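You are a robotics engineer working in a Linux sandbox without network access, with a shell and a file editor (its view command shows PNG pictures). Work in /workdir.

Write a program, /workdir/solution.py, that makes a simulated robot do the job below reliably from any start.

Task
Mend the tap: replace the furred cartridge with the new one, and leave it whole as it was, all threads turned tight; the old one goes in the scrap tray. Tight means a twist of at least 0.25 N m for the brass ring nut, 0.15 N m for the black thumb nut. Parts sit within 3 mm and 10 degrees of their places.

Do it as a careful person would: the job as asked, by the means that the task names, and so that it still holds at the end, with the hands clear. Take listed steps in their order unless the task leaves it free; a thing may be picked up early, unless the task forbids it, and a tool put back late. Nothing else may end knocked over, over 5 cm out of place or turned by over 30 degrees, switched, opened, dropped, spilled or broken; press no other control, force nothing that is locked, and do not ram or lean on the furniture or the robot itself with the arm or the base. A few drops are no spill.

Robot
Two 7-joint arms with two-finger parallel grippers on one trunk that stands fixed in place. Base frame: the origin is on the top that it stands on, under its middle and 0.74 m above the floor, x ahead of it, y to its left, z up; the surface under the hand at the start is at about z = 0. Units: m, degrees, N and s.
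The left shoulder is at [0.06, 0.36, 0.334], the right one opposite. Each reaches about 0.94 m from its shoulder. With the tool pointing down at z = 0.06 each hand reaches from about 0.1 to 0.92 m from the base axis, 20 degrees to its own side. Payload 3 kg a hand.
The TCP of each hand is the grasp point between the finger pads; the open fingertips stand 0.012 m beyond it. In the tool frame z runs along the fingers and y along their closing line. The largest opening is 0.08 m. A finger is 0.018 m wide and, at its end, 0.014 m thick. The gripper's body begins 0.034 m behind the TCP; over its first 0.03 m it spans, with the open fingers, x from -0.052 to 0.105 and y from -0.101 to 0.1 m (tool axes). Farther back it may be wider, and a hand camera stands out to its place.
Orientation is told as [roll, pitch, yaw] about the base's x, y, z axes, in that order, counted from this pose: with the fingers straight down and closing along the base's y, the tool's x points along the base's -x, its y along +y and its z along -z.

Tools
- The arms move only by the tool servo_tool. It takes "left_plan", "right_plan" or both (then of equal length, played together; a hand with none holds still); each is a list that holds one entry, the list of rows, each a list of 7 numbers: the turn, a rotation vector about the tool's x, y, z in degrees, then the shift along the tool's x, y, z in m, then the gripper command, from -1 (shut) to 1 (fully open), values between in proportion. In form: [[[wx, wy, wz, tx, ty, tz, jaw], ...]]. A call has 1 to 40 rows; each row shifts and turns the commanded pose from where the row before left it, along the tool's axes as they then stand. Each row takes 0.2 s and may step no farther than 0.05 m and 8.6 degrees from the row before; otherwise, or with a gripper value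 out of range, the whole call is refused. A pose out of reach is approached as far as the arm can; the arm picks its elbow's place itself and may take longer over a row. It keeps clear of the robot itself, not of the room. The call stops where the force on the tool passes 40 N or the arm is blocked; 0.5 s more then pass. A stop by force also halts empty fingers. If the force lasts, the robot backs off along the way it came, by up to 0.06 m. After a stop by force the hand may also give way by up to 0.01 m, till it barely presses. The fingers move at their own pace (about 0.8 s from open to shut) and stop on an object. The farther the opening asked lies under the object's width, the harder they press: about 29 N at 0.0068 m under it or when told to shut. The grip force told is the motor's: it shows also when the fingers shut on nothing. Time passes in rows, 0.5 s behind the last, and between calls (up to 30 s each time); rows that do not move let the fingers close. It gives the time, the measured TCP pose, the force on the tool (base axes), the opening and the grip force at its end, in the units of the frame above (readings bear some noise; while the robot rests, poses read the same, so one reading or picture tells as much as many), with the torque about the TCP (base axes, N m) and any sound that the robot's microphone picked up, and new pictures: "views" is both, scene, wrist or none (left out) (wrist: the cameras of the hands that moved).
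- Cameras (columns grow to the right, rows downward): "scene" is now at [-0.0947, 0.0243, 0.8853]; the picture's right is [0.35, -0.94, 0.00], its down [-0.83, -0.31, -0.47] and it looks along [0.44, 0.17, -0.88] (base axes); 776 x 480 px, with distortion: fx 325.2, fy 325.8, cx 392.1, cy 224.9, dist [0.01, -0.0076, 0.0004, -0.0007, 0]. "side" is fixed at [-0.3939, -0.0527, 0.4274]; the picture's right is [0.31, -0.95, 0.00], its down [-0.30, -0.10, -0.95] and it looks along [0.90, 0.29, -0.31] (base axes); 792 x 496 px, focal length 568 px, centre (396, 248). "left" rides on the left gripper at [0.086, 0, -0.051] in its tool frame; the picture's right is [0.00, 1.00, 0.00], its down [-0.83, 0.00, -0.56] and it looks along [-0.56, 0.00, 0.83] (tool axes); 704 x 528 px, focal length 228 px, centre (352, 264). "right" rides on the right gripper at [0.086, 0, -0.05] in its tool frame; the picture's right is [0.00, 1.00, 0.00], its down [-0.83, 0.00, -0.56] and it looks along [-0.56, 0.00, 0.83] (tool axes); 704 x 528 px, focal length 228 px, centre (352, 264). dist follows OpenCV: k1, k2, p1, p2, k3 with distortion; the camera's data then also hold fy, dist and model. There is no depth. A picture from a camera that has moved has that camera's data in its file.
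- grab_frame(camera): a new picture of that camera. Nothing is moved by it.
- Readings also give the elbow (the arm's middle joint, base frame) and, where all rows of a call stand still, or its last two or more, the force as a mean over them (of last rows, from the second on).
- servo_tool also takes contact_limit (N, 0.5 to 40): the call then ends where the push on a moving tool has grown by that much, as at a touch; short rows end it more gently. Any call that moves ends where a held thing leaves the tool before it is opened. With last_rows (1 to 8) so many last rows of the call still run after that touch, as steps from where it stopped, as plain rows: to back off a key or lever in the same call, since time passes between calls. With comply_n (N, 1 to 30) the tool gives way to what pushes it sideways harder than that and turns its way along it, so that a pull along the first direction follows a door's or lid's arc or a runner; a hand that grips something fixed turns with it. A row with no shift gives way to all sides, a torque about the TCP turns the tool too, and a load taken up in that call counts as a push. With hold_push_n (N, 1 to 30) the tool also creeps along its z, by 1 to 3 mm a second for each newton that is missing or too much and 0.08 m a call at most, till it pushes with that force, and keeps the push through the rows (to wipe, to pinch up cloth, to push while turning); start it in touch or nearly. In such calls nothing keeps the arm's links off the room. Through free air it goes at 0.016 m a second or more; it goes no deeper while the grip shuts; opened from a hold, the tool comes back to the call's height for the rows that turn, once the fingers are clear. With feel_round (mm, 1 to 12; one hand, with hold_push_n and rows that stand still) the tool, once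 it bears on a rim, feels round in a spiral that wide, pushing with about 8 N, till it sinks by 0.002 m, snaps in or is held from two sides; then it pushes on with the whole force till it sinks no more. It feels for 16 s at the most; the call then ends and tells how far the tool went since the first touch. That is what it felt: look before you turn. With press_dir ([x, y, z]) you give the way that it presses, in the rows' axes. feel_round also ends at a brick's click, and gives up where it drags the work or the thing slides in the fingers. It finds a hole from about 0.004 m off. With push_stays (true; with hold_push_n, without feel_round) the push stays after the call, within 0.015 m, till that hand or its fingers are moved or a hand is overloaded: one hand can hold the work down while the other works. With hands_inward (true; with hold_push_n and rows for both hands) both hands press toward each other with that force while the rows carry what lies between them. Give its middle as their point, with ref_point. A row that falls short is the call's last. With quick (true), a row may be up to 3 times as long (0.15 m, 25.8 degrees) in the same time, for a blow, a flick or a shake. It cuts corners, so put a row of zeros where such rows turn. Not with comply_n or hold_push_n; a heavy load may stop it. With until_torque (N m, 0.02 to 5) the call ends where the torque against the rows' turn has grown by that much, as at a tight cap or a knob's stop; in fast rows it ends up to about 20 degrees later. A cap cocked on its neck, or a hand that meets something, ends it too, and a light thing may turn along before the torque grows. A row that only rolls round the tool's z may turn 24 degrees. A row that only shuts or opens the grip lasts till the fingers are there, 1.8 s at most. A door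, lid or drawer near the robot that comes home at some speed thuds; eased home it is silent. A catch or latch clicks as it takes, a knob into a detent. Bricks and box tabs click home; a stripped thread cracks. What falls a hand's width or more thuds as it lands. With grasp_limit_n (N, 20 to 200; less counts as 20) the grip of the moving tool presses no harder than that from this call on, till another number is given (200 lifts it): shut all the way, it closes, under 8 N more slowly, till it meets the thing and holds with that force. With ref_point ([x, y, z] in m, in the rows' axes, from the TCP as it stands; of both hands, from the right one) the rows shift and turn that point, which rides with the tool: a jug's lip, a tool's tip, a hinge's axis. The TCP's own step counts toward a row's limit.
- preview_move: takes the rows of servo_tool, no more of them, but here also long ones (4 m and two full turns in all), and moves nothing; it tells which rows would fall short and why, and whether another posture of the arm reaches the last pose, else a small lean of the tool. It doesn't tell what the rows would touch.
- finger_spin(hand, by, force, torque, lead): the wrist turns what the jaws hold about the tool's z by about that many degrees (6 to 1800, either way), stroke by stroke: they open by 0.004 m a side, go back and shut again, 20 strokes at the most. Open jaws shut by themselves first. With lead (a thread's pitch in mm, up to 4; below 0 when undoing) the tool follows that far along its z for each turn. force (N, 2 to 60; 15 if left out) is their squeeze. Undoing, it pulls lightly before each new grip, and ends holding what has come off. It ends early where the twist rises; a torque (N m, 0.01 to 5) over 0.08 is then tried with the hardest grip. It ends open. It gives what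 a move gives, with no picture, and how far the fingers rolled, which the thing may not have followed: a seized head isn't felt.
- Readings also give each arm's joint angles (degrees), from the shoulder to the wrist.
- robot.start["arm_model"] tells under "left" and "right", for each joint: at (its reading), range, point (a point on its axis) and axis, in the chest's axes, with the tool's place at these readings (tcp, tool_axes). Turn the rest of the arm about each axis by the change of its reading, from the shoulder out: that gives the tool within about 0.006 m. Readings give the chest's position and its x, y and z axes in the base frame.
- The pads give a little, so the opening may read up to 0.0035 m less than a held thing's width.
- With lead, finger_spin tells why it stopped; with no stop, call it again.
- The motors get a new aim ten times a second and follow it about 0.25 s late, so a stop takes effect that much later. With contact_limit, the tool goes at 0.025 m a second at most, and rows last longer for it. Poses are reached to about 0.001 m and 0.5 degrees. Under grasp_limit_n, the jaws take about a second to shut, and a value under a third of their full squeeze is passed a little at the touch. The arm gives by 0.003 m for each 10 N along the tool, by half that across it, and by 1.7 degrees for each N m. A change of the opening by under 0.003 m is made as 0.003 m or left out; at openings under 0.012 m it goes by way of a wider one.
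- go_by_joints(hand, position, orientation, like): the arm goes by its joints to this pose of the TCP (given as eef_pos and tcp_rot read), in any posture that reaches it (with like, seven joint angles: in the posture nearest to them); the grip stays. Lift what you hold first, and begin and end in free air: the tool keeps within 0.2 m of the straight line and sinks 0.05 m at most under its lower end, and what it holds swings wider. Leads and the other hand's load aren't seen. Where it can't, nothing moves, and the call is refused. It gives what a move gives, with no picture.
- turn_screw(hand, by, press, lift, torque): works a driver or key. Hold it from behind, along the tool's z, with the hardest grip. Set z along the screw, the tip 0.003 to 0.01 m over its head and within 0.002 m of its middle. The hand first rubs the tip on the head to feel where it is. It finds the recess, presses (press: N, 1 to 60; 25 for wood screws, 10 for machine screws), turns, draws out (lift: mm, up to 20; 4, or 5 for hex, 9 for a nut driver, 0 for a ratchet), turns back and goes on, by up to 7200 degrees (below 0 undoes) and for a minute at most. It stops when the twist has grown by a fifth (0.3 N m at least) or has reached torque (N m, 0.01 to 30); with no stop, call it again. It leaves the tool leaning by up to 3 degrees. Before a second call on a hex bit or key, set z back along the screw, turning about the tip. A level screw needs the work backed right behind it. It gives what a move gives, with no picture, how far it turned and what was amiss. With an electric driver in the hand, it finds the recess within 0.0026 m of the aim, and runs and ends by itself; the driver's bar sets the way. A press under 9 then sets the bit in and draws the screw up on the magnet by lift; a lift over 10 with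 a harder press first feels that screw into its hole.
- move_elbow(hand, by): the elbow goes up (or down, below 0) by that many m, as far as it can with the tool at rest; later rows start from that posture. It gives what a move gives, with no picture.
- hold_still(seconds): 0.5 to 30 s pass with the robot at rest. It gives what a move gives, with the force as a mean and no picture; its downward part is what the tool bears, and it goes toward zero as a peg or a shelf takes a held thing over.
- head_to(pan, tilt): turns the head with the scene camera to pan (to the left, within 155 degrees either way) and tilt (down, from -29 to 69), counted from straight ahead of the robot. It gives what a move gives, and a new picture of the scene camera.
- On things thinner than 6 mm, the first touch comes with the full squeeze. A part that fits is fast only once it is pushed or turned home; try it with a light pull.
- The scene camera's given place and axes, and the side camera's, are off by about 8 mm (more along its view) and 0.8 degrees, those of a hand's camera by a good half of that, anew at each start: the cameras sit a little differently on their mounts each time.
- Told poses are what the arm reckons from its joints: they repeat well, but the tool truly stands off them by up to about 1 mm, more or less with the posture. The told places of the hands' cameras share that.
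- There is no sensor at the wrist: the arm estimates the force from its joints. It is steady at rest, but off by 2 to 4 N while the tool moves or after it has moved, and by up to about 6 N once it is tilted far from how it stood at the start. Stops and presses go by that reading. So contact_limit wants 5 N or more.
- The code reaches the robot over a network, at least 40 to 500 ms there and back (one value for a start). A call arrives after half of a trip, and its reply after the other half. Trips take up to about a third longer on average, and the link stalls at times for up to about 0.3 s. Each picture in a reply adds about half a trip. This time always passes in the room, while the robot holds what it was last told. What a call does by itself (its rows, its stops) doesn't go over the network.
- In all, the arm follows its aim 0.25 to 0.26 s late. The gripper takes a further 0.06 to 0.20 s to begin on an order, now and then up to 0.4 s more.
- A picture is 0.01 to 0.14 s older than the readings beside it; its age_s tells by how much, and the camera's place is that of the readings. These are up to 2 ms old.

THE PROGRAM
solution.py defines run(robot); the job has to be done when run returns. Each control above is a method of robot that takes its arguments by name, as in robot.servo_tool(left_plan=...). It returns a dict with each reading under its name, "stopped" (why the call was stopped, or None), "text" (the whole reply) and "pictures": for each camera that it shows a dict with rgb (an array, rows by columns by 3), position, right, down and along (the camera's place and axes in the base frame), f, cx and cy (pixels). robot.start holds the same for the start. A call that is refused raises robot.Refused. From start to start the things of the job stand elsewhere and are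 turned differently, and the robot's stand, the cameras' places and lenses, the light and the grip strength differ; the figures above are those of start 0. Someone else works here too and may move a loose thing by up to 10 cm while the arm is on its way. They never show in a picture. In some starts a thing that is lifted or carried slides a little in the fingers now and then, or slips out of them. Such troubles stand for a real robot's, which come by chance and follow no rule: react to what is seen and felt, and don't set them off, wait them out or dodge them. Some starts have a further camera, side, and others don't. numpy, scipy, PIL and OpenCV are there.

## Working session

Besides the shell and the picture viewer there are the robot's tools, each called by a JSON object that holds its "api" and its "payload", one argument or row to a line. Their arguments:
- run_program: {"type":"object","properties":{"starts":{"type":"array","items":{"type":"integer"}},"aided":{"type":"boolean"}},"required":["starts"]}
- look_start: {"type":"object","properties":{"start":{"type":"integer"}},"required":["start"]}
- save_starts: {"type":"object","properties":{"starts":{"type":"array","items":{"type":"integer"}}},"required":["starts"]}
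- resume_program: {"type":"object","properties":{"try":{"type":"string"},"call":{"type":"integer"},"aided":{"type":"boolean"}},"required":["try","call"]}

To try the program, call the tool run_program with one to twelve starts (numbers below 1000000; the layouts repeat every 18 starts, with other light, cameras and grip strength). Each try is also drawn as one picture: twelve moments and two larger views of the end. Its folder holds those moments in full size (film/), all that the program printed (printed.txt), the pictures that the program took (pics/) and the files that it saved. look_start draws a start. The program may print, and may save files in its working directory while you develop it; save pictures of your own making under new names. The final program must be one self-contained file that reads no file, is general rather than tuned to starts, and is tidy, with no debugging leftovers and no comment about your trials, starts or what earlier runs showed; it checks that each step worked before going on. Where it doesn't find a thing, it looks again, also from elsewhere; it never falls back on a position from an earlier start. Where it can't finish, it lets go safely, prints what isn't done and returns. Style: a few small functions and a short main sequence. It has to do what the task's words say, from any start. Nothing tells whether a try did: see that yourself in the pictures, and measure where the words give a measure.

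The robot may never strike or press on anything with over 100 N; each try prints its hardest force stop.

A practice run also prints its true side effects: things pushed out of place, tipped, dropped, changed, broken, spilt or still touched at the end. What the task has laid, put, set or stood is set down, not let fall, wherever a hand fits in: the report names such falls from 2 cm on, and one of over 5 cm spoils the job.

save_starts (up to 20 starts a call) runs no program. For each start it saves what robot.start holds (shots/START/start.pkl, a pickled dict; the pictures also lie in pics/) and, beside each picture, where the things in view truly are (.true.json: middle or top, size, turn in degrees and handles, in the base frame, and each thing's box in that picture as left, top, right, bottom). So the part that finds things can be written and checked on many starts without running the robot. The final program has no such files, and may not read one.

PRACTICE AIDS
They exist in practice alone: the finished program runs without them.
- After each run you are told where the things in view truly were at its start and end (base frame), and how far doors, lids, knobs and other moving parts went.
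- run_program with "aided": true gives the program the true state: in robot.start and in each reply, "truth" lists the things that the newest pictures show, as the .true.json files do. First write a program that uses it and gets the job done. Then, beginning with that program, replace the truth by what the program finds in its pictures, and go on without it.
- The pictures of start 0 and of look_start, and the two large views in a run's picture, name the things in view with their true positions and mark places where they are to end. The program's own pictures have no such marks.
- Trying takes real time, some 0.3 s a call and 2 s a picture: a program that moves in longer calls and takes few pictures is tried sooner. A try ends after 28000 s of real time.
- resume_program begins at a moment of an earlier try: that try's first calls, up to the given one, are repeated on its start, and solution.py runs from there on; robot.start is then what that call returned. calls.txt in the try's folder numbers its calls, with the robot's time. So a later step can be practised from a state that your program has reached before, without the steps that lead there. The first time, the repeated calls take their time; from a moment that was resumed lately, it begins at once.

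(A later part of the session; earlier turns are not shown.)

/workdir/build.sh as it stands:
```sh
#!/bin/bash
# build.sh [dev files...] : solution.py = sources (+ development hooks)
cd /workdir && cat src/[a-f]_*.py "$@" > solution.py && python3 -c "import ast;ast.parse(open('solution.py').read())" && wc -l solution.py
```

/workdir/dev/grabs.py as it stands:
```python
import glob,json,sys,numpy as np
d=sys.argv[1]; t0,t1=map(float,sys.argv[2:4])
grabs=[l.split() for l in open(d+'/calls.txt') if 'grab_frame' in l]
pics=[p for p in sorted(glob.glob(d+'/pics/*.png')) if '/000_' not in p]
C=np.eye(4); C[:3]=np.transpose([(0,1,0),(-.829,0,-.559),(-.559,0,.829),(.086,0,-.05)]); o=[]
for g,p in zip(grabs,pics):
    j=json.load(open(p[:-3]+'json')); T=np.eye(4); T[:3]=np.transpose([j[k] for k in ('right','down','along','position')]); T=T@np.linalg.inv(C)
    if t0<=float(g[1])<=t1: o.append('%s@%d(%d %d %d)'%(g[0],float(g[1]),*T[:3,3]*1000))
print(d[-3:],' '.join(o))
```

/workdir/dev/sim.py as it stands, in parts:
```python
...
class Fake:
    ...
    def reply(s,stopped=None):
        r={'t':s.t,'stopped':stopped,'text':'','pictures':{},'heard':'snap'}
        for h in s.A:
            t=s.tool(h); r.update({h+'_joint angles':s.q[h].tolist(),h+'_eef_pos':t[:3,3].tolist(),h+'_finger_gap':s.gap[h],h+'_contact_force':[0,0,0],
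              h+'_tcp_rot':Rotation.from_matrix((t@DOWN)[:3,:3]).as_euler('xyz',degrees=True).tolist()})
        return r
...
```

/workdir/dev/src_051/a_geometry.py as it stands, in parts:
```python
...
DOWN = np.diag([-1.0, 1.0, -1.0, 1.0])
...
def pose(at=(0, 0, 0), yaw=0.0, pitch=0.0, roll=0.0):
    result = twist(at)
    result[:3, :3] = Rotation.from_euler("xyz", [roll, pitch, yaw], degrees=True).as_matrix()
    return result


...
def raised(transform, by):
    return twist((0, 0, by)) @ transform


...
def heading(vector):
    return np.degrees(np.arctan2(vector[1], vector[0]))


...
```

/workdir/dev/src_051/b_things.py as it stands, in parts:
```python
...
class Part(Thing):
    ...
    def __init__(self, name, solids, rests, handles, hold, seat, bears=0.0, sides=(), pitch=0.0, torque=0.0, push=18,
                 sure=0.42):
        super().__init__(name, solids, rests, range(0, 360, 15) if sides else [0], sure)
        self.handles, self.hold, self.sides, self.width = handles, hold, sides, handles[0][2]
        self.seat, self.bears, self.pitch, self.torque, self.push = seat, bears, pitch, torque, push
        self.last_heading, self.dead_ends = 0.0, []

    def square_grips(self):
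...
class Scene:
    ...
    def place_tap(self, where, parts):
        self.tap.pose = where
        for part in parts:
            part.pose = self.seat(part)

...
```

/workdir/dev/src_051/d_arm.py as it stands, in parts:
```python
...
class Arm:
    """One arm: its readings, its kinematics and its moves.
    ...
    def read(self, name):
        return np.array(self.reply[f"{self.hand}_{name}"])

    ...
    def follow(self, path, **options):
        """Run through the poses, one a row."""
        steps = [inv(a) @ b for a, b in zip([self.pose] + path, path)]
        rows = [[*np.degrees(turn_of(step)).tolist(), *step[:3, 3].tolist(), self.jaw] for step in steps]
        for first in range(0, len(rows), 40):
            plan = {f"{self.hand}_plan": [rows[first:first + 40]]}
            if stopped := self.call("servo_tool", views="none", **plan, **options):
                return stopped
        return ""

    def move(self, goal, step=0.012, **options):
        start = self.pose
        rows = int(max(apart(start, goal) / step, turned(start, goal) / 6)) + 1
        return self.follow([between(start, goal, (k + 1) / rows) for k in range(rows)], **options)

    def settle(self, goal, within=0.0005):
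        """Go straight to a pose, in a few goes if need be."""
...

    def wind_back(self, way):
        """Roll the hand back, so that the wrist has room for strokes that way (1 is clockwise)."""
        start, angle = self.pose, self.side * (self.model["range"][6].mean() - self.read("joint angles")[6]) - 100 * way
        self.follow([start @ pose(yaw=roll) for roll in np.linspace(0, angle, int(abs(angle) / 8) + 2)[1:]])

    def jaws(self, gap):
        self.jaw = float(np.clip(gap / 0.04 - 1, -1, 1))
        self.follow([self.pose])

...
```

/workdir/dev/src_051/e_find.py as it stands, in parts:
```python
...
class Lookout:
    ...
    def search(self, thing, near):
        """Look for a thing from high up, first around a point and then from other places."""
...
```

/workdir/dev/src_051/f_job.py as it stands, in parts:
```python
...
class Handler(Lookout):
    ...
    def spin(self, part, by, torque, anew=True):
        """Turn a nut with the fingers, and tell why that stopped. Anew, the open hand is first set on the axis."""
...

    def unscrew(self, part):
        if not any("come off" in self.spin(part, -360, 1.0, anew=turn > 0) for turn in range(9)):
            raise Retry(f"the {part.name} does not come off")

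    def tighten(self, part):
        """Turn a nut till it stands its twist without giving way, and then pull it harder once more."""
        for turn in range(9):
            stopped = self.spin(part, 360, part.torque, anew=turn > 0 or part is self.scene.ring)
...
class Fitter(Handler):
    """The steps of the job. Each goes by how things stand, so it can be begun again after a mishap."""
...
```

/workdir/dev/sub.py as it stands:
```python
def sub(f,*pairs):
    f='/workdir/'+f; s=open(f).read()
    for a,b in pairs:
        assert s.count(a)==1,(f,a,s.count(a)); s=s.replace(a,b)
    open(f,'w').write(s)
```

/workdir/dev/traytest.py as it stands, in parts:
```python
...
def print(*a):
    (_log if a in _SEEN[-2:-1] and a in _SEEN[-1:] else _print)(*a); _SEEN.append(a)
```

```bash
cd /workdir && grep " \. " runs/052_start255/log.txt | tr -s ' ' | cut -c1-200
```

```text
 582 . r spin (318.7 -191.6 132.6 y82 t0) gap 48.5 F [0.8, 1.1, -1.4] q [72, -21, -49, 171, -34, 27, -206] it has come off its thread and is still held ['fingers rolled: -270.0']
 584 . r rows (318.7 -191.7 133.5 y82 t0) gap 59.5 F [1.2, 1.2, 0.3] q [72, -21, -49, 171, -34, 28, -206] 
 591 . r rows (319.0 -191.8 133.0 y-179 t0) gap 59.5 F [-0.9, 0.9, 1.3] q [33, -16, 1, 172, 1, 23, 31] 
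 592 . r rows (317.8 -190.4 126.2 y-179 t0) gap 59.5 F [-0.5, 0.6, 1.3] q [33, -14, 1, 173, 1, 21, 31] 
 593 . r rows (319.1 -190.7 125.9 y-179 t0) gap 59.5 F [-1.1, 1.8, 1.0] q [32, -14, 2, 172, 0, 22, 32] 
 594 . r rows (317.7 -190.3 126.0 y-179 t0) gap 59.5 F [-0.7, 2.7, 0.5] q [32, -14, 1, 173, 1, 21, 32] 
 595 . r rows (317.7 -190.4 125.9 y-180 t0) gap 59.5 F [-0.5, 2.3, 1.9] q [33, -14, 1, 173, 2, 21, 32] 
 621 . r spin (317.6 -191.1 129.1 y0 t0) gap 73.0 F [-1.1, 0.8, -0.7] q [56, -16, -28, 172, -19, 24, -135] ['fingers rolled: -360.0']
 622 . r rows (317.6 -191.1 129.0 y0 t0) gap 60.0 F [-1.1, 0.8, -0.6] q [56, -16, -28, 172, -19, 24, -135] 
 625 . r rows (317.8 -191.2 128.7 y-89 t0) gap 60.0 F [-0.9, 0.4, 2.9] q [41, -15, -10, 172, -7, 23, -53] 
 626 . r rows (318.2 -190.3 126.4 y-89 t0) gap 60.0 F [-0.3, 1.0, -0.8] q [41, -14, -10, 172, -6, 22, -53] 
 628 . r rows (318.2 -190.4 126.6 y-89 t0) gap 60.0 F [-0.3, 1.1, 0.0] q [41, -14, -10, 173, -7, 21, -53] 
 628 . r rows (318.1 -190.4 125.5 y-89 t0) gap 60.0 F [-0.1, -0.3, 0.9] q [41, -14, -10, 173, -7, 21, -53] 
 630 . r rows (318.3 -191.2 126.3 y-89 t0) gap 60.0 F [-0.1, 0.6, -0.1] q [41, -14, -10, 172, -6, 22, -54] 
 632 . r rows (318.3 -191.2 126.3 y-89 t0) gap 48.0 F [0.3, 0.6, -0.2] q [41, -14, -10, 172, -6, 22, -53] 
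 633 . r creep (318.2 -191.2 126.3 y-89 t0) gap 48.0 F [0.1, 1.1, -0.5] q [41, -14, -10, 172, -6, 22, -54] stopped in row 4 (right hand): the force on the tool changed by as much as was asked; the 
 636 . r rows (318.6 -191.2 199.8 y-89 t0) gap 48.0 F [-0.5, 0.8, -1.3] q [40, -30, -9, 170, -7, 41, -53] 
```

```bash
cd /workdir && grep -h "come off its" runs/0[2345]*/log.txt | sed -E 's/.*gap ([0-9]+).*rolled: (-?[0-9]+).*/\1 \2/' | awk '{print ($1>40?"ring":"knob"),$2}' | sort | uniq -c | tr -s ' ' | tr '\n' ';'; echo; python - <<'EOF'
import glob,re
from collections import Counter
C=Counter()
for f in sorted(glob.glob('/workdir/runs/0[2345]*/log.txt')):
    cur=None; seen=Counter()
    for l in open(f):
        if m:=re.search(r'unscrew (\w+) .*?@\(\S+ \S+ (\S+)',l): cur=[m[1],float(m[2]),0]; seen[m[1]]+=1
        elif cur and ' spin ' in l:
            r=re.search(r'rolled: (-?[\d.]+)',l); cur[2]+=-float(r[1]) if r else 0
            if 'come off' in l:
                if seen[cur[0]]>1: print(f.split('/')[-2],cur,end='; ')
                else: C[cur[0],round(cur[2]/45)*45]+=1
                cur=None
print(); print(sorted(C.items()))
EOF
```

```text
 7 knob -110; 61 knob -270; 49 knob -280; 1 knob -360; 1 ring !!!; 3 ring -120; 1 ring -210; 4 ring -240; 38 ring -250; 49 ring -270; 7 ring -280; 1 ring -360;
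037_start167 ['brass', 105.7, 295.0]; 
[(('black', 1350), 101), (('black', 1440), 1), (('brass', 1350), 92)]
```

```bash
cd /workdir && cat > dev/resume255.py <<'EOF'


def run(robot):
    fitter = Fitter(robot); scene = fitter.scene
    arm = fitter.arm = fitter.worker = fitter.arms[1]
    scene.place_tap(pose((*arm.pose[:2, 3], 0), -45), [scene.old, scene.ring])
    part = scene.ring; part.pose = raised(scene.tap.pose, 0.107)
    at = lambda z, dy=0: pose((*scene.tap.pose[:2, 3], z), heading(arm.pose[:3, 1]) - 90 + dy) @ DOWN
    def pull(limit):
        out, z0 = [], arm.pose[2, 3]
        for k in range(1, 7):
            arm.move(at(z0 + 0.0015 * k)); f = arm.read('contact_force')[2]; out.append('%.1f/%.0f' % (1000 * (arm.pose[2, 3] - z0), f))
            if f < -limit:
                arm.move(at(z0)); print('held', *out); return False
        print('free', *out, arm.gap); return True
    for trial, turn in enumerate((0, 70, -70, 140, -140, 30)):
        if trial:
            arm.wind_back(0); arm.settle(at(0.135 + 0.004 * (trial % 2), turn), 0.001)
            arm.jaws(0.06); arm.wind_back(-1); arm.settle(at(0.126), 0.001); arm.jaws(0)
        if pull(9): continue
        for k in range(8):
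            s = fitter.spin(part, -100, 1.0, anew=False); print(trial, k, arm.reply['fingers rolled'], s[:20], 'z %.1f' % (1000 * arm.pose[2, 3]), 'gap', arm.gap)
            if 'come off' in s: break
            if k >= 4:
                arm.jaws(0)
                if pull(9): break
        else:
            arm.jaws(0)
            if not pull(30): break
EOF
./build.sh dev/hook.py dev/resume255.py
```

```text
1652 solution.py
```

{"api": "resume_program", "payload": {
  "try": "051_start255",
  "call": 161
}}

```text
start 255: the program ran to its end; ended at 669 s after 67 calls; force stops 0; side effects: mixer nut is still touched; picture: runs/053_start255/film.png
truly, at the start (base frame, m): cartridge middle [0.423, -0.129, 0.04], turned -19.0 degrees; mixer lever middle [0.34, -0.212, 0.139], turned -45.0 degrees; chrome cover middle [0.318, -0.191, 0.112], turned -45.0 degrees; black thumb nut middle [0.318, -0.191, 0.158], turned -45.0 degrees; mixer scrap top [0.495, -0.382, 0.004], turned -45.0 degrees; leaflet middle [0.632, -0.051, 0.133], turned -52.0 degrees; scrap tray middle [0.495, -0.382, 0.015], turned -45.0 degrees
truly, at the end (base frame, m): cartridge middle [0.423, -0.129, 0.04], turned -19.0 degrees; mixer lever middle [0.387, -0.54, 0.011], turned -109.0 degrees; brass ring nut middle [0.319, -0.192, 0.124], turned -170.0 degrees; chrome cover middle [0.268, -0.041, 0.014], turned -19.0 degrees; black thumb nut middle [0.188, -0.021, 0.009], turned 69.0 degrees; furred cartridge middle [0.317, -0.192, 0.118], turned -45.0 degrees; mixer scrap top [0.495, -0.382, 0.004], turned -45.0 degrees; scrap tray middle [0.495, -0.382, 0.015], turned -45.0 degrees; leaflet middle [0.632, -0.051, 0.133], turned -52.0 degrees
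558 free 1.5/1 3.2/-0 4.6/-0 6.0/1 7.2/0 9.3/1 0.0798
582 free 1.9/1 2.9/-1 4.3/-0 6.2/-0 6.8/0 9.9/-1 0.048
600 free 0.0/-2 3.7/-2 4.6/-0 6.2/-2 7.5/-3 8.9/-1 0.0488
627 free 0.0/-5 5.0/0 4.3/1 5.6/-1 7.3/-1 9.5/-2 0.048
648 free 1.3/0 3.5/-1 4.1/-1 5.5/-1 8.0/-1 8.7/-1 0.0488
668 free 0.0/1 3.9/1 4.8/1 5.6/-0 7.6/1 9.3/0 0.0485
```

```bash
cd /workdir && cat > /tmp/e.py <<'EOF'
exec(open('/workdir/dev/sub.py').read())
sub('src/f_job.py',
('''    def unscrew(self, part):
        if not any("come off" in self.spin(part, -360, 1.0, anew=turn > 0) for turn in range(9)):
''','''    def unscrew(self, part):
        """Undo a gripped nut. One that has been worked on before may be off its thread already."""
        again, part.worked_on = part.worked_on, True
        if again and self.arm.tug():
            return
        if not any("come off" in self.spin(part, -360, 1.0, anew=again or turn > 0) for turn in range(6)):
'''))
sub('src/b_things.py',
('''        self.last_heading, self.dead_ends = 0.0, []
''','''        self.last_heading, self.dead_ends, self.worked_on = 0.0, [], False
'''))
sub('src/d_arm.py',
('''    def wind_back(self, way):
''','''    def tug(self):
        """Pull lightly on what the jaws hold; tell whether it follows."""
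        start, force = self.pose, self.read("contact_force")[2]
        self.move(raised(start, 0.005))
        return (self.pose - start)[2, 3] > 0.003 and abs(self.read("contact_force")[2] - force) < 8

    def wind_back(self, way):
'''))
EOF
python /tmp/e.py; cat > dev/resume255.py <<'EOF'


def run(robot):
    fitter = Fitter(robot); scene = fitter.scene
    arm = fitter.arm = fitter.worker = fitter.arms[1]; arm.jaw = -1.0
    scene.place_tap(pose((*arm.pose[:2, 3], 0), -45), [scene.old, scene.ring])
    part = scene.ring; part.worked_on = True
    at = lambda z, dy=0: pose((*scene.tap.pose[:2, 3], z), heading(arm.pose[:3, 1]) - 90 + dy) @ DOWN
    tug = Arm.tug
    def loud(self):
        z, f = self.pose[2, 3], self.read('contact_force')[2]; r = tug(self)
        print('tug', r, '%.1f mm %.1f N' % (1000 * (self.pose[2, 3] - z), self.read('contact_force')[2] - f), self.gap, self.reply.get('heard')); return r
    Arm.tug = loud
    for trial, by in enumerate((0, -360, 500, 120, -200)):
        part.pose = raised(scene.tap.pose, 0.107)
        if trial:
            arm.settle(at(0.131), 0.001)
            print('spun', by, fitter.spin(part, by, 0.28)[:30])
            arm.jaws(0.06); arm.wind_back(0); arm.settle(at(0.1255), 0.001); arm.jaws(0)
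        try: fitter.unscrew(part)
        except Retry as e: print(e); arm.jaws(0); arm.tug()
        print('up', arm.move(raised(arm.pose, 0.006)), arm.gap, arm.read('contact_force'))
EOF
./build.sh dev/hook.py dev/resume255.py
```

```text
1655 solution.py
```

{"api": "resume_program", "payload": {
  "try": "051_start255",
  "call": 161
}}

```text
start 255: the program ran to its end; ended at 815 s after 77 calls; force stops 0; side effects: mixer nut is still touched; picture: runs/054_start255/film.png
truly, at the start (base frame, m): cartridge middle [0.423, -0.129, 0.04], turned -19.0 degrees; mixer lever middle [0.34, -0.212, 0.139], turned -45.0 degrees; chrome cover middle [0.318, -0.191, 0.112], turned -45.0 degrees; black thumb nut middle [0.318, -0.191, 0.158], turned -45.0 degrees; mixer scrap top [0.495, -0.382, 0.004], turned -45.0 degrees; leaflet middle [0.632, -0.051, 0.133], turned -52.0 degrees; scrap tray middle [0.495, -0.382, 0.015], turned -45.0 degrees
truly, at the end (base frame, m): cartridge middle [0.423, -0.129, 0.04], turned -19.0 degrees; mixer lever middle [0.387, -0.54, 0.011], turned -109.0 degrees; brass ring nut middle [0.318, -0.191, 0.126], turned 124.0 degrees; chrome cover middle [0.268, -0.041, 0.014], turned -19.0 degrees; black thumb nut middle [0.188, -0.021, 0.009], turned 69.0 degrees; furred cartridge middle [0.317, -0.192, 0.118], turned -45.0 degrees; mixer scrap top [0.495, -0.382, 0.004], turned -45.0 degrees; scrap tray middle [0.495, -0.382, 0.015], turned -45.0 degrees; leaflet middle [0.632, -0.051, 0.133], turned -52.0 degrees
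552 tug True 5.1 mm -4.6 N 0.0488 None
554 up  0.0488 [ 1.6  2.4 -1. ]
579 spun -360 the twist at the wrist rose to
586 tug True 5.0 mm -2.9 N 0.0485 None
587 up  0.0485 [-1.3  0.1 -0.2]
629 spun 500 
637 tug False 0.4 mm -14.3 N 0.0485 None
734 up  0.0488 [ 0.3  1.4 -1.3]
752 spun 120 
758 tug False 0.4 mm -14.4 N 0.0483 None
780 up  0.0488 [-0.9  0.9 -1.2]
807 spun -200 the twist at the wrist rose to
813 tug True 5.2 mm -0.8 N 0.048 None
814 up  0.048 [-0.8 -0.1 -1.3]
```

```bash
cd /workdir && ./build.sh && awk 'length>120' solution.py | wc -l && cp -r src dev/src_055 && cp solution.py dev/solution_055.py
```

```text
1562 solution.py
0
```

{"api": "run_program", "payload": {
  "starts": [256,257,258,259,260,261,262,263,264,265,266,267]
}}

```text
start 256: the program ran to its end; ended at 1117 s after 383 calls; force stops 0; side effects: none; picture: runs/055_start256/film.png
truly, at the start (base frame, m): cartridge middle [0.353, 0.143, 0.04], turned 32.0 degrees; mixer lever middle [0.353, 0.226, 0.139], turned -135.0 degrees; chrome cover middle [0.375, 0.247, 0.112], turned -135.0 degrees; black thumb nut middle [0.375, 0.247, 0.158], turned -135.0 degrees; mixer scrap top [0.184, 0.071, 0.004], turned -135.0 degrees; leaflet middle [0.616, 0.125, 0.133], turned -128.0 degrees
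truly, at the end (base frame, m): cartridge middle [0.374, 0.248, 0.117], turned -135.0 degrees; mixer lever middle [0.353, 0.226, 0.139], turned -135.0 degrees; chrome cover middle [0.375, 0.247, 0.112], turned -135.0 degrees; black thumb nut middle [0.375, 0.247, 0.158], turned -53.0 degrees; furred cartridge middle [0.185, 0.071, 0.044], turned -180.0 degrees; mixer scrap top [0.184, 0.071, 0.004], turned -135.0 degrees; leaflet middle [0.616, 0.125, 0.133], turned -128.0 degrees; scrap tray middle [0.184, 0.071, 0.015], turned -135.0 degrees
Trying again: the jaws did not get what they were to take.
Trying again: the mixer lever is not where it was.
The tap is mended.

start 257: the program ran to its end; ended at 1313 s after 442 calls; force stops 0; side effects: none; picture: runs/055_start257/film.png
truly, at the start (base frame, m): cartridge middle [0.202, 0.253, 0.04], turned -47.0 degrees; mixer lever middle [0.353, 0.226, 0.139], turned -135.0 degrees; chrome cover middle [0.375, 0.247, 0.112], turned -135.0 degrees; black thumb nut middle [0.375, 0.247, 0.158], turned -135.0 degrees; mixer scrap top [0.184, 0.071, 0.004], turned -135.0 degrees; leaflet middle [0.637, 0.13, 0.133], turned -148.0 degrees
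truly, at the end (base frame, m): cartridge middle [0.374, 0.248, 0.117], turned -135.0 degrees; mixer lever middle [0.353, 0.225, 0.139], turned -135.0 degrees; chrome cover middle [0.375, 0.247, 0.112], turned -134.0 degrees; black thumb nut middle [0.375, 0.247, 0.158], turned -42.0 degrees; furred cartridge middle [0.184, 0.071, 0.044], turned 180.0 degrees; mixer scrap top [0.184, 0.071, 0.004], turned -135.0 degrees; leaflet middle [0.637, 0.13, 0.133], turned -148.0 degrees; scrap tray middle [0.184, 0.071, 0.015], turned -135.0 degrees
Trying again: the jaws did not get what they were to take.
Trying again: the mixer lever slipped.
Trying again: the mixer lever slipped.
Trying again: the jaws did not get what they were to take.
Trying again: the mixer lever is not where it was.
The tap is mended.

start 258: the program ran to its end; ended at 941 s after 319 calls; force stops 0; side effects: none; picture: runs/055_start258/film.png
truly, at the start (base frame, m): cartridge middle [0.166, -0.071, 0.04], turned 124.0 degrees; mixer lever middle [0.34, -0.212, 0.139], turned -45.0 degrees; chrome cover middle [0.318, -0.191, 0.112], turned -45.0 degrees; black thumb nut middle [0.318, -0.191, 0.158], turned -45.0 degrees; mixer scrap top [0.495, -0.382, 0.004], turned -45.0 degrees; leaflet middle [0.582, -0.022, 0.133], turned -26.0 degrees
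truly, at the end (base frame, m): cartridge middle [0.317, -0.192, 0.117], turned -45.0 degrees; mixer lever middle [0.34, -0.213, 0.139], turned -45.0 degrees; chrome cover middle [0.318, -0.191, 0.112], turned -45.0 degrees; black thumb nut middle [0.318, -0.191, 0.158], turned 35.0 degrees; furred cartridge middle [0.497, -0.381, 0.044], turned -72.0 degrees; mixer scrap top [0.495, -0.382, 0.004], turned -45.0 degrees; leaflet middle [0.582, -0.022, 0.133], turned -26.0 degrees; scrap tray middle [0.495, -0.382, 0.015], turned -45.0 degrees
The tap is mended.

start 259: the program ran to its end; ended at 958 s after 339 calls; force stops 0; side effects: none; picture: runs/055_start259/film.png
truly, at the start (base frame, m): cartridge middle [0.304, 0.49, 0.04], turned 7.0 degrees; mixer lever middle [0.353, 0.226, 0.139], turned -135.0 degrees; chrome cover middle [0.375, 0.247, 0.112], turned -135.0 degrees; black thumb nut middle [0.375, 0.247, 0.158], turned -135.0 degrees; mixer scrap top [0.184, 0.071, 0.004], turned -135.0 degrees; leaflet middle [0.558, 0.044, 0.133], turned -153.0 degrees
truly, at the end (base frame, m): cartridge middle [0.374, 0.248, 0.117], turned -133.0 degrees; mixer lever middle [0.354, 0.225, 0.139], turned -133.0 degrees; chrome cover middle [0.375, 0.247, 0.112], turned -135.0 degrees; black thumb nut middle [0.375, 0.247, 0.158], turned -45.0 degrees; furred cartridge middle [0.184, 0.07, 0.044], turned 179.0 degrees; mixer scrap top [0.184, 0.071, 0.004], turned -135.0 degrees; leaflet middle [0.558, 0.044, 0.133], turned -153.0 degrees; scrap tray middle [0.184, 0.071, 0.015], turned -135.0 degrees
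The tap is mended.

start 260: the program ran to its end; ended at 1033 s after 376 calls; force stops 0; side effects: none; picture: runs/055_start260/film.png
truly, at the start (base frame, m): cartridge middle [0.265, -0.092, 0.04], turned 12.0 degrees; mixer lever middle [0.34, -0.212, 0.139], turned -45.0 degrees; chrome cover middle [0.318, -0.191, 0.112], turned -45.0 degrees; black thumb nut middle [0.318, -0.191, 0.158], turned -45.0 degrees; mixer scrap top [0.495, -0.382, 0.004], turned -45.0 degrees; leaflet middle [0.581, -0.022, 0.133], turned -30.0 degrees; scrap tray middle [0.495, -0.382, 0.015], turned -45.0 degrees
truly, at the end (base frame, m): cartridge middle [0.317, -0.192, 0.117], turned -45.0 degrees; mixer lever middle [0.34, -0.213, 0.139], turned -45.0 degrees; chrome cover middle [0.318, -0.191, 0.112], turned -41.0 degrees; black thumb nut middle [0.318, -0.191, 0.158], turned 52.0 degrees; furred cartridge middle [0.497, -0.381, 0.044], turned -72.0 degrees; mixer scrap top [0.495, -0.382, 0.004], turned -45.0 degrees; leaflet middle [0.581, -0.022, 0.133], turned -30.0 degrees; scrap tray middle [0.495, -0.382, 0.015], turned -45.0 degrees
Trying again: the jaws did not get what they were to take.
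Trying again: the chrome cover is not where it was.
The tap is mended.

start 261: the program ran to its end; ended at 930 s after 332 calls; force stops 0; side effects: none; picture: runs/055_start261/film.png
truly, at the start (base frame, m): cartridge middle [0.47, 0.339, 0.04], turned 40.0 degrees; mixer lever middle [0.353, 0.226, 0.139], turned -135.0 degrees; chrome cover middle [0.375, 0.247, 0.112], turned -135.0 degrees; black thumb nut middle [0.375, 0.247, 0.158], turned -135.0 degrees; mixer scrap top [0.184, 0.071, 0.004], turned -135.0 degrees; leaflet middle [0.494, -0.022, 0.133], turned -128.0 degrees
truly, at the end (base frame, m): cartridge middle [0.374, 0.248, 0.117], turned -135.0 degrees; mixer lever middle [0.353, 0.226, 0.139], turned -135.0 degrees; chrome cover middle [0.375, 0.247, 0.112], turned -136.0 degrees; black thumb nut middle [0.375, 0.247, 0.158], turned -65.0 degrees; furred cartridge middle [0.184, 0.071, 0.044], turned 180.0 degrees; mixer scrap top [0.184, 0.071, 0.004], turned -135.0 degrees; leaflet middle [0.494, -0.022, 0.133], turned -128.0 degrees; scrap tray middle [0.184, 0.071, 0.015], turned -135.0 degrees
The tap is mended.

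start 262: the program ran to its end; ended at 1089 s after 342 calls; force stops 0; side effects: none; picture: runs/055_start262/film.png
truly, at the start (base frame, m): cartridge middle [0.22, -0.266, 0.04], turned -53.0 degrees; mixer lever middle [0.34, -0.212, 0.139], turned -45.0 degrees; chrome cover middle [0.318, -0.191, 0.112], turned -45.0 degrees; black thumb nut middle [0.318, -0.191, 0.158], turned -45.0 degrees; mixer scrap top [0.495, -0.382, 0.004], turned -45.0 degrees; leaflet middle [0.592, -0.084, 0.133], turned -27.0 degrees; scrap tray middle [0.495, -0.382, 0.015], turned -45.0 degrees
truly, at the end (base frame, m): cartridge middle [0.317, -0.192, 0.117], turned -45.0 degrees; mixer lever middle [0.34, -0.213, 0.139], turned -45.0 degrees; chrome cover middle [0.318, -0.191, 0.112], turned -49.0 degrees; black thumb nut middle [0.318, -0.191, 0.158], turned 52.0 degrees; mixer scrap top [0.495, -0.382, 0.004], turned -45.0 degrees; leaflet middle [0.592, -0.084, 0.133], turned -27.0 degrees; scrap tray middle [0.495, -0.382, 0.015], turned -45.0 degrees
The tap is mended.

start 263: the program ran to its end; ended at 936 s after 302 calls; force stops 0; side effects: none; picture: runs/055_start263/film.png
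truly, at the start (base frame, m): cartridge middle [0.51, 0.407, 0.04], turned 29.0 degrees; mixer lever middle [0.353, 0.226, 0.139], turned -135.0 degrees; chrome cover middle [0.375, 0.247, 0.112], turned -135.0 degrees; black thumb nut middle [0.375, 0.247, 0.158], turned -135.0 degrees; mixer scrap top [0.184, 0.071, 0.004], turned -135.0 degrees; leaflet middle [0.606, 0.057, 0.133], turned -140.0 degrees
truly, at the end (base frame, m): cartridge middle [0.374, 0.248, 0.117], turned -135.0 degrees; mixer lever middle [0.353, 0.226, 0.139], turned -136.0 degrees; chrome cover middle [0.375, 0.247, 0.112], turned -135.0 degrees; black thumb nut middle [0.375, 0.247, 0.158], turned -47.0 degrees; furred cartridge middle [0.184, 0.07, 0.044], turned 180.0 degrees; mixer scrap top [0.184, 0.071, 0.004], turned -135.0 degrees; leaflet middle [0.606, 0.057, 0.133], turned -140.0 degrees; scrap tray middle [0.184, 0.071, 0.015], turned -135.0 degrees
The tap is mended.

start 264: the program ran to its end; ended at 996 s after 325 calls; force stops 0; side effects: none; picture: runs/055_start264/film.png
truly, at the start (base frame, m): cartridge middle [0.433, 0.15, 0.04], turned -156.0 degrees; mixer lever middle [0.353, 0.226, 0.139], turned -135.0 degrees; chrome cover middle [0.375, 0.247, 0.112], turned -135.0 degrees; black thumb nut middle [0.375, 0.247, 0.158], turned -135.0 degrees; mixer scrap top [0.184, 0.071, 0.004], turned -135.0 degrees; leaflet middle [0.676, 0.07, 0.133], turned -136.0 degrees
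truly, at the end (base frame, m): cartridge middle [0.374, 0.248, 0.117], turned -134.0 degrees; mixer lever middle [0.354, 0.225, 0.139], turned -134.0 degrees; chrome cover middle [0.375, 0.247, 0.112], turned -135.0 degrees; black thumb nut middle [0.375, 0.247, 0.158], turned -56.0 degrees; furred cartridge middle [0.184, 0.07, 0.044], turned 180.0 degrees; mixer scrap top [0.184, 0.071, 0.004], turned -135.0 degrees; scrap tray middle [0.184, 0.071, 0.015], turned -135.0 degrees; leaflet middle [0.676, 0.07, 0.133], turned -136.0 degrees
The tap is mended.

start 265: the program ran to its end; ended at 1016 s after 339 calls; force stops 0; side effects: none; picture: runs/055_start265/film.png
truly, at the start (base frame, m): cartridge middle [0.084, -0.163, 0.04], turned 69.0 degrees; mixer lever middle [0.34, -0.212, 0.139], turned -45.0 degrees; chrome cover middle [0.318, -0.191, 0.112], turned -45.0 degrees; black thumb nut middle [0.318, -0.191, 0.158], turned -45.0 degrees; mixer scrap top [0.495, -0.382, 0.004], turned -45.0 degrees; leaflet middle [0.566, -0.01, 0.133], turned -61.0 degrees; scrap tray middle [0.495, -0.382, 0.015], turned -45.0 degrees
truly, at the end (base frame, m): cartridge middle [0.317, -0.192, 0.117], turned -45.0 degrees; mixer lever middle [0.34, -0.213, 0.139], turned -45.0 degrees; chrome cover middle [0.318, -0.191, 0.112], turned -45.0 degrees; black thumb nut middle [0.318, -0.191, 0.158], turned 53.0 degrees; furred cartridge middle [0.494, -0.38, 0.044], turned -73.0 degrees; mixer scrap top [0.495, -0.382, 0.004], turned -45.0 degrees; leaflet middle [0.566, -0.01, 0.133], turned -61.0 degrees; scrap tray middle [0.495, -0.382, 0.015], turned -45.0 degrees
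The tap is mended.

start 266: the program ran to its end; ended at 1113 s after 391 calls; force stops 0; side effects: none; picture: runs/055_start266/film.png
truly, at the start (base frame, m): cartridge middle [0.447, 0.387, 0.04], turned -95.0 degrees; mixer lever middle [0.353, 0.226, 0.139], turned -135.0 degrees; chrome cover middle [0.375, 0.247, 0.112], turned -135.0 degrees; black thumb nut middle [0.375, 0.247, 0.158], turned -135.0 degrees; mixer scrap top [0.184, 0.071, 0.004], turned -135.0 degrees; leaflet middle [0.581, 0.06, 0.133], turned -123.0 degrees
truly, at the end (base frame, m): cartridge middle [0.374, 0.248, 0.117], turned -135.0 degrees; mixer lever middle [0.353, 0.225, 0.139], turned -135.0 degrees; chrome cover middle [0.375, 0.247, 0.112], turned -135.0 degrees; black thumb nut middle [0.375, 0.247, 0.158], turned -70.0 degrees; furred cartridge middle [0.184, 0.07, 0.044], turned -180.0 degrees; mixer scrap top [0.184, 0.071, 0.004], turned -135.0 degrees; leaflet middle [0.581, 0.06, 0.133], turned -123.0 degrees; scrap tray middle [0.184, 0.071, 0.015], turned -135.0 degrees
Trying again: the mixer lever slipped.
The tap is mended.

start 267: the program ran to its end; ended at 995 s after 344 calls; force stops 0; side effects: none; picture: runs/055_start267/film.png
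truly, at the start (base frame, m): cartridge middle [0.15, -0.081, 0.04], turned 14.0 degrees; mixer lever middle [0.34, -0.212, 0.139], turned -45.0 degrees; chrome cover middle [0.318, -0.191, 0.112], turned -45.0 degrees; black thumb nut middle [0.318, -0.191, 0.158], turned -45.0 degrees; mixer scrap top [0.495, -0.382, 0.004], turned -45.0 degrees; leaflet middle [0.625, -0.032, 0.133], turned -35.0 degrees; scrap tray middle [0.495, -0.382, 0.015], turned -45.0 degrees
truly, at the end (base frame, m): cartridge middle [0.317, -0.192, 0.117], turned -44.0 degrees; mixer lever middle [0.34, -0.212, 0.139], turned -44.0 degrees; chrome cover middle [0.318, -0.191, 0.112], turned -45.0 degrees; black thumb nut middle [0.318, -0.191, 0.158], turned 0.0 degrees; mixer scrap top [0.495, -0.382, 0.004], turned -45.0 degrees; scrap tray middle [0.495, -0.382, 0.015], turned -45.0 degrees; leaflet middle [0.625, -0.032, 0.133], turned -35.0 degrees
The tap is mended.
```

```bash
cd /workdir && python dev/grabs.py runs/055_start262 780 1100;  python dev/grabs.py runs/055_start267 700 1100; python dev/grabs.py runs/055_start256 780 960; python dev/grabs.py runs/055_start260 690 860;  python dev/grabs.py runs/055_start257 230 1200
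```

```text
262 259@840(318 -188 200) 263@847(440 -637 117) 276@874(318 -190 200) 287@898(319 -190 201) 290@904(389 -506 105) 300@924(317 -190 200) 306@937(317 -190 200) 309@942(218 -35 105) 318@960(318 -190 200) 339@1082(318 -189 200)
267 260@763(316 -191 201) 264@770(454 -647 117) 274@791(317 -190 200) 285@811(316 -190 202) 288@815(404 -518 104) 296@831(316 -190 200) 302@842(316 -190 201) 305@846(213 -24 105) 311@858(316 -190 201) 341@989(317 -190 201)
256 266@834(374 248 200) 269@838(531 489 116) 281@858(374 248 199) 292@879(372 248 201) 295@882(420 518 104) 303@901(421 518 104) 305@903(421 517 119) 307@907(420 518 119) 309@911(420 517 119) 314@933(434 445 103) 325@951(373 248 200)
260 270@760(318 -189 201) 274@766(445 -631 117) 286@786(444 -631 117) 288@789(443 -631 121) 290@793(444 -632 161) 292@797(443 -632 121) 299@816(510 -601 117) 309@836(318 -192 200) 320@857(318 -191 201)
257 75@253(513 386 104) 80@264(513 386 103) 83@268(375 247 199) 95@286(412 516 104) 100@297(413 516 102) 103@301(376 246 200) 115@321(513 486 115) 120@333(513 486 116) 123@337(376 246 200) 147@468(612 466 108) 152@480(612 466 108) 155@484(375 247 200) 165@499(184 68 156) 170@510(184 69 158) 171@511(184 69 158) 174@514(262 192 149) 186@539(559 697 149) 193@557(491 644 188) 195@561(491 644 188) 197@565(492 644 188) 200@582(491 646 152) 207@598(376 246 199) 217@624(375 245 200) 220@628(614 465 109) 230@645(376 246 200) 262@789(375 247 199) 265@792(513 488 116) 274@811(376 247 199) 285@832(375 248 200) 288@836(413 516 104) 298@856(413 515 340) 300@860(412 516 339) 302@864(412 516 339) 304@884(412 516 119) 306@888(412 518 119) 308@892(413 517 120) 311@916(413 517 103) 320@935(413 517 340) 322@939(412 517 339) 324@943(412 516 340) 326@962(406 518 120) 328@966(407 519 119) 330@971(407 519 120) 333@998(407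 518 104) 341@1013(405 518 103) 343@1015(406 518 159) 345@1019(407 518 120) 347@1023(407 518 119) 349@1025(407 518 340) 351@1029(406 519 340) 353@1033(406 518 339) 355@1052(355 515 120) 357@1056(355 516 120) 359@1060(356 515 119) 364@1091(321 519 107) 374@1107(431 516 108) 379@1119(432 517 109) 382@1124(422 513 104) 391@1141(375 247 200) 397@1152(376 247 200) 400@1156(514 384 104) 410@1172(375 246 199)
```

```bash
cd /workdir && python - <<'EOF'
import cv2,numpy as np,glob
ims=[]
for n,i in [(262,290),(267,288),(256,295),(256,303),(260,274),(260,286),(257,333),(257,341),(257,174),(257,186),(257,288),(257,311)]:
    d=f'runs/055_start{n}'; grabs=[int(l.split()[0]) for l in open(d+'/calls.txt') if 'grab_frame' in l or 'head_to' in l]
    pics=[p for p in sorted(glob.glob(d+'/pics/*.png')) if '/000_' not in p]
    im=cv2.resize(cv2.imread(pics[grabs.index(i)])[40:460,100:604],None,fx=.75,fy=.75,interpolation=cv2.INTER_AREA); cv2.putText(im,f'{n}:{i}',(5,20),0,.7,(255,255,255),2); ims.append(im)
cv2.imwrite('/tmp/m.png',np.vstack([np.hstack(ims[k:k+4]) for k in range(0,12,4)]))
EOF
sed -n 174,190p runs/055_start257/calls.txt | tr '\n' ';' | sed 's/ s / /g; s/servo_tool/s/g'
```

```text
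174 514.6 grab_frame;175 515.7 s;176 520.8 s;177 523.6 s;178 524.5 s;179 525.5 s;180 529.4 s;181 531.2 s;182 533.4 go_by_joints;183 536.3 go_by_joints;184 538.7 s;185 539.6 s;186 539.7 grab_frame;187 545.3 s;188 548.2 s;189 549.7 s;190 553.5 s;
```

View /tmp/m.png

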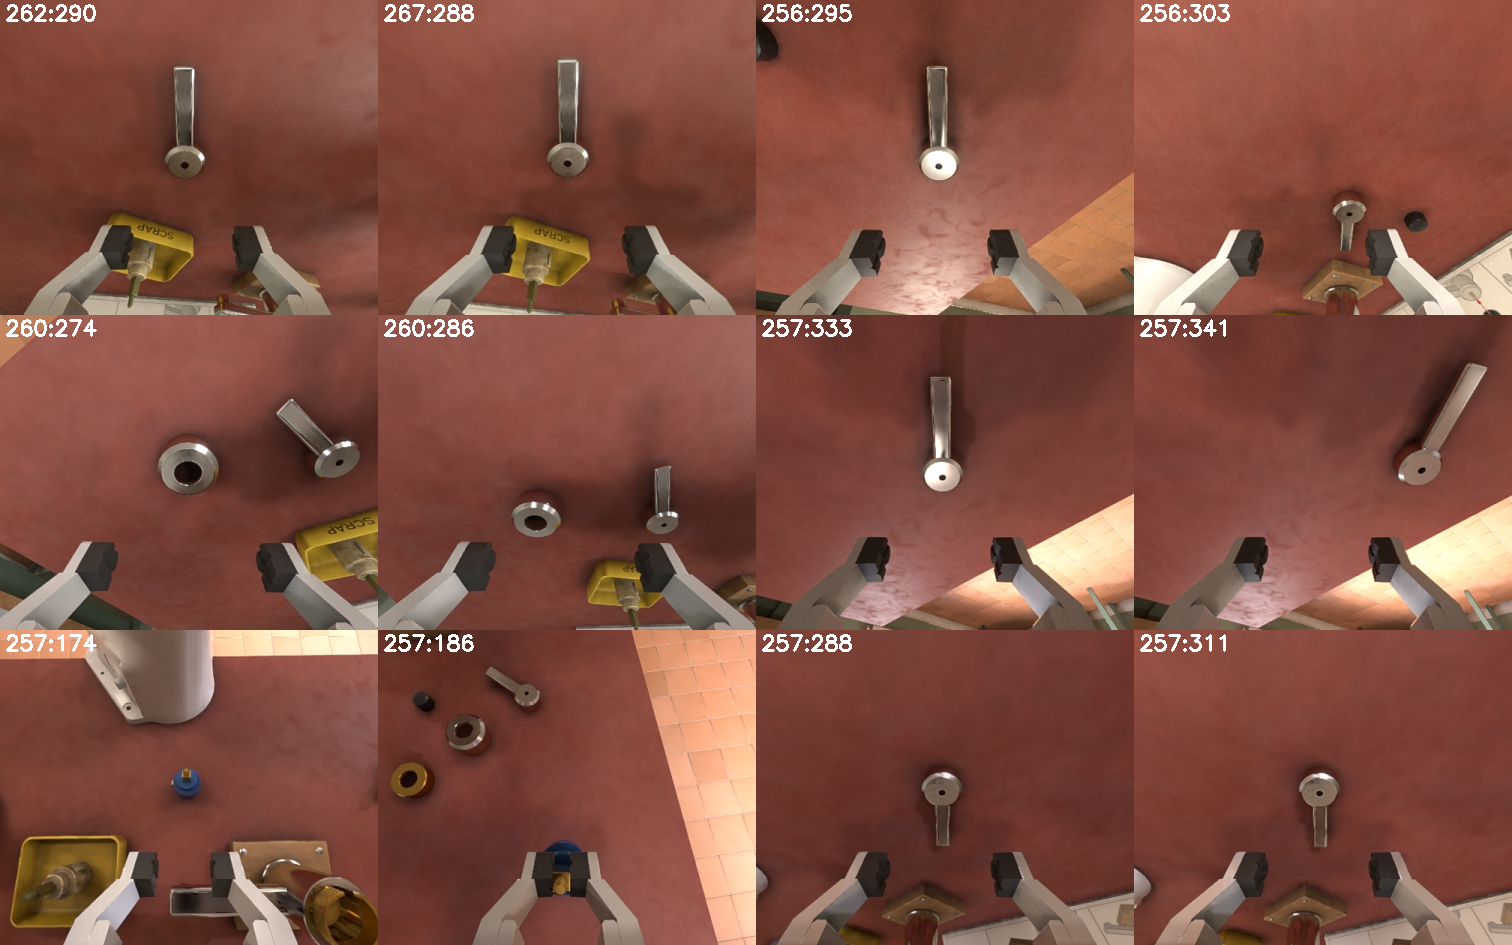

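```bash
cd /workdir && python dev/grabs.py runs/055_start257 95 240; sed -n 44,62p runs/055_start257/calls.txt | tr '\n' ';' | sed 's/ s / /g; s/servo_tool/s/g'; echo; grep -h -B1 "jaws did not get" runs/0[2345]*/log.txt | grep " gap " | sed -E 's/.*\(([^)]*)\) gap ([0-9.]+).*/\1 gap \2/' | awk '$7>1' | tr '\n' ';'
```

```text
257 42@105(375 247 199) 50@116(375 247 199)
44 109.8 s;45 111.0 s;46 112.3 s;47 113.9 s;48 115.0 s;49 116.7 go_by_joints;50 116.9 grab_frame;51 118.7 s;52 121.5 s;53 122.4 s;54 123.2 s;55 124.1 s;56 125.0 s;57 126.2 s;58 161.6 finger_spin;59 162.4 s;60 166.8 s;61 192.0 finger_spin;62 193.3 s;
```

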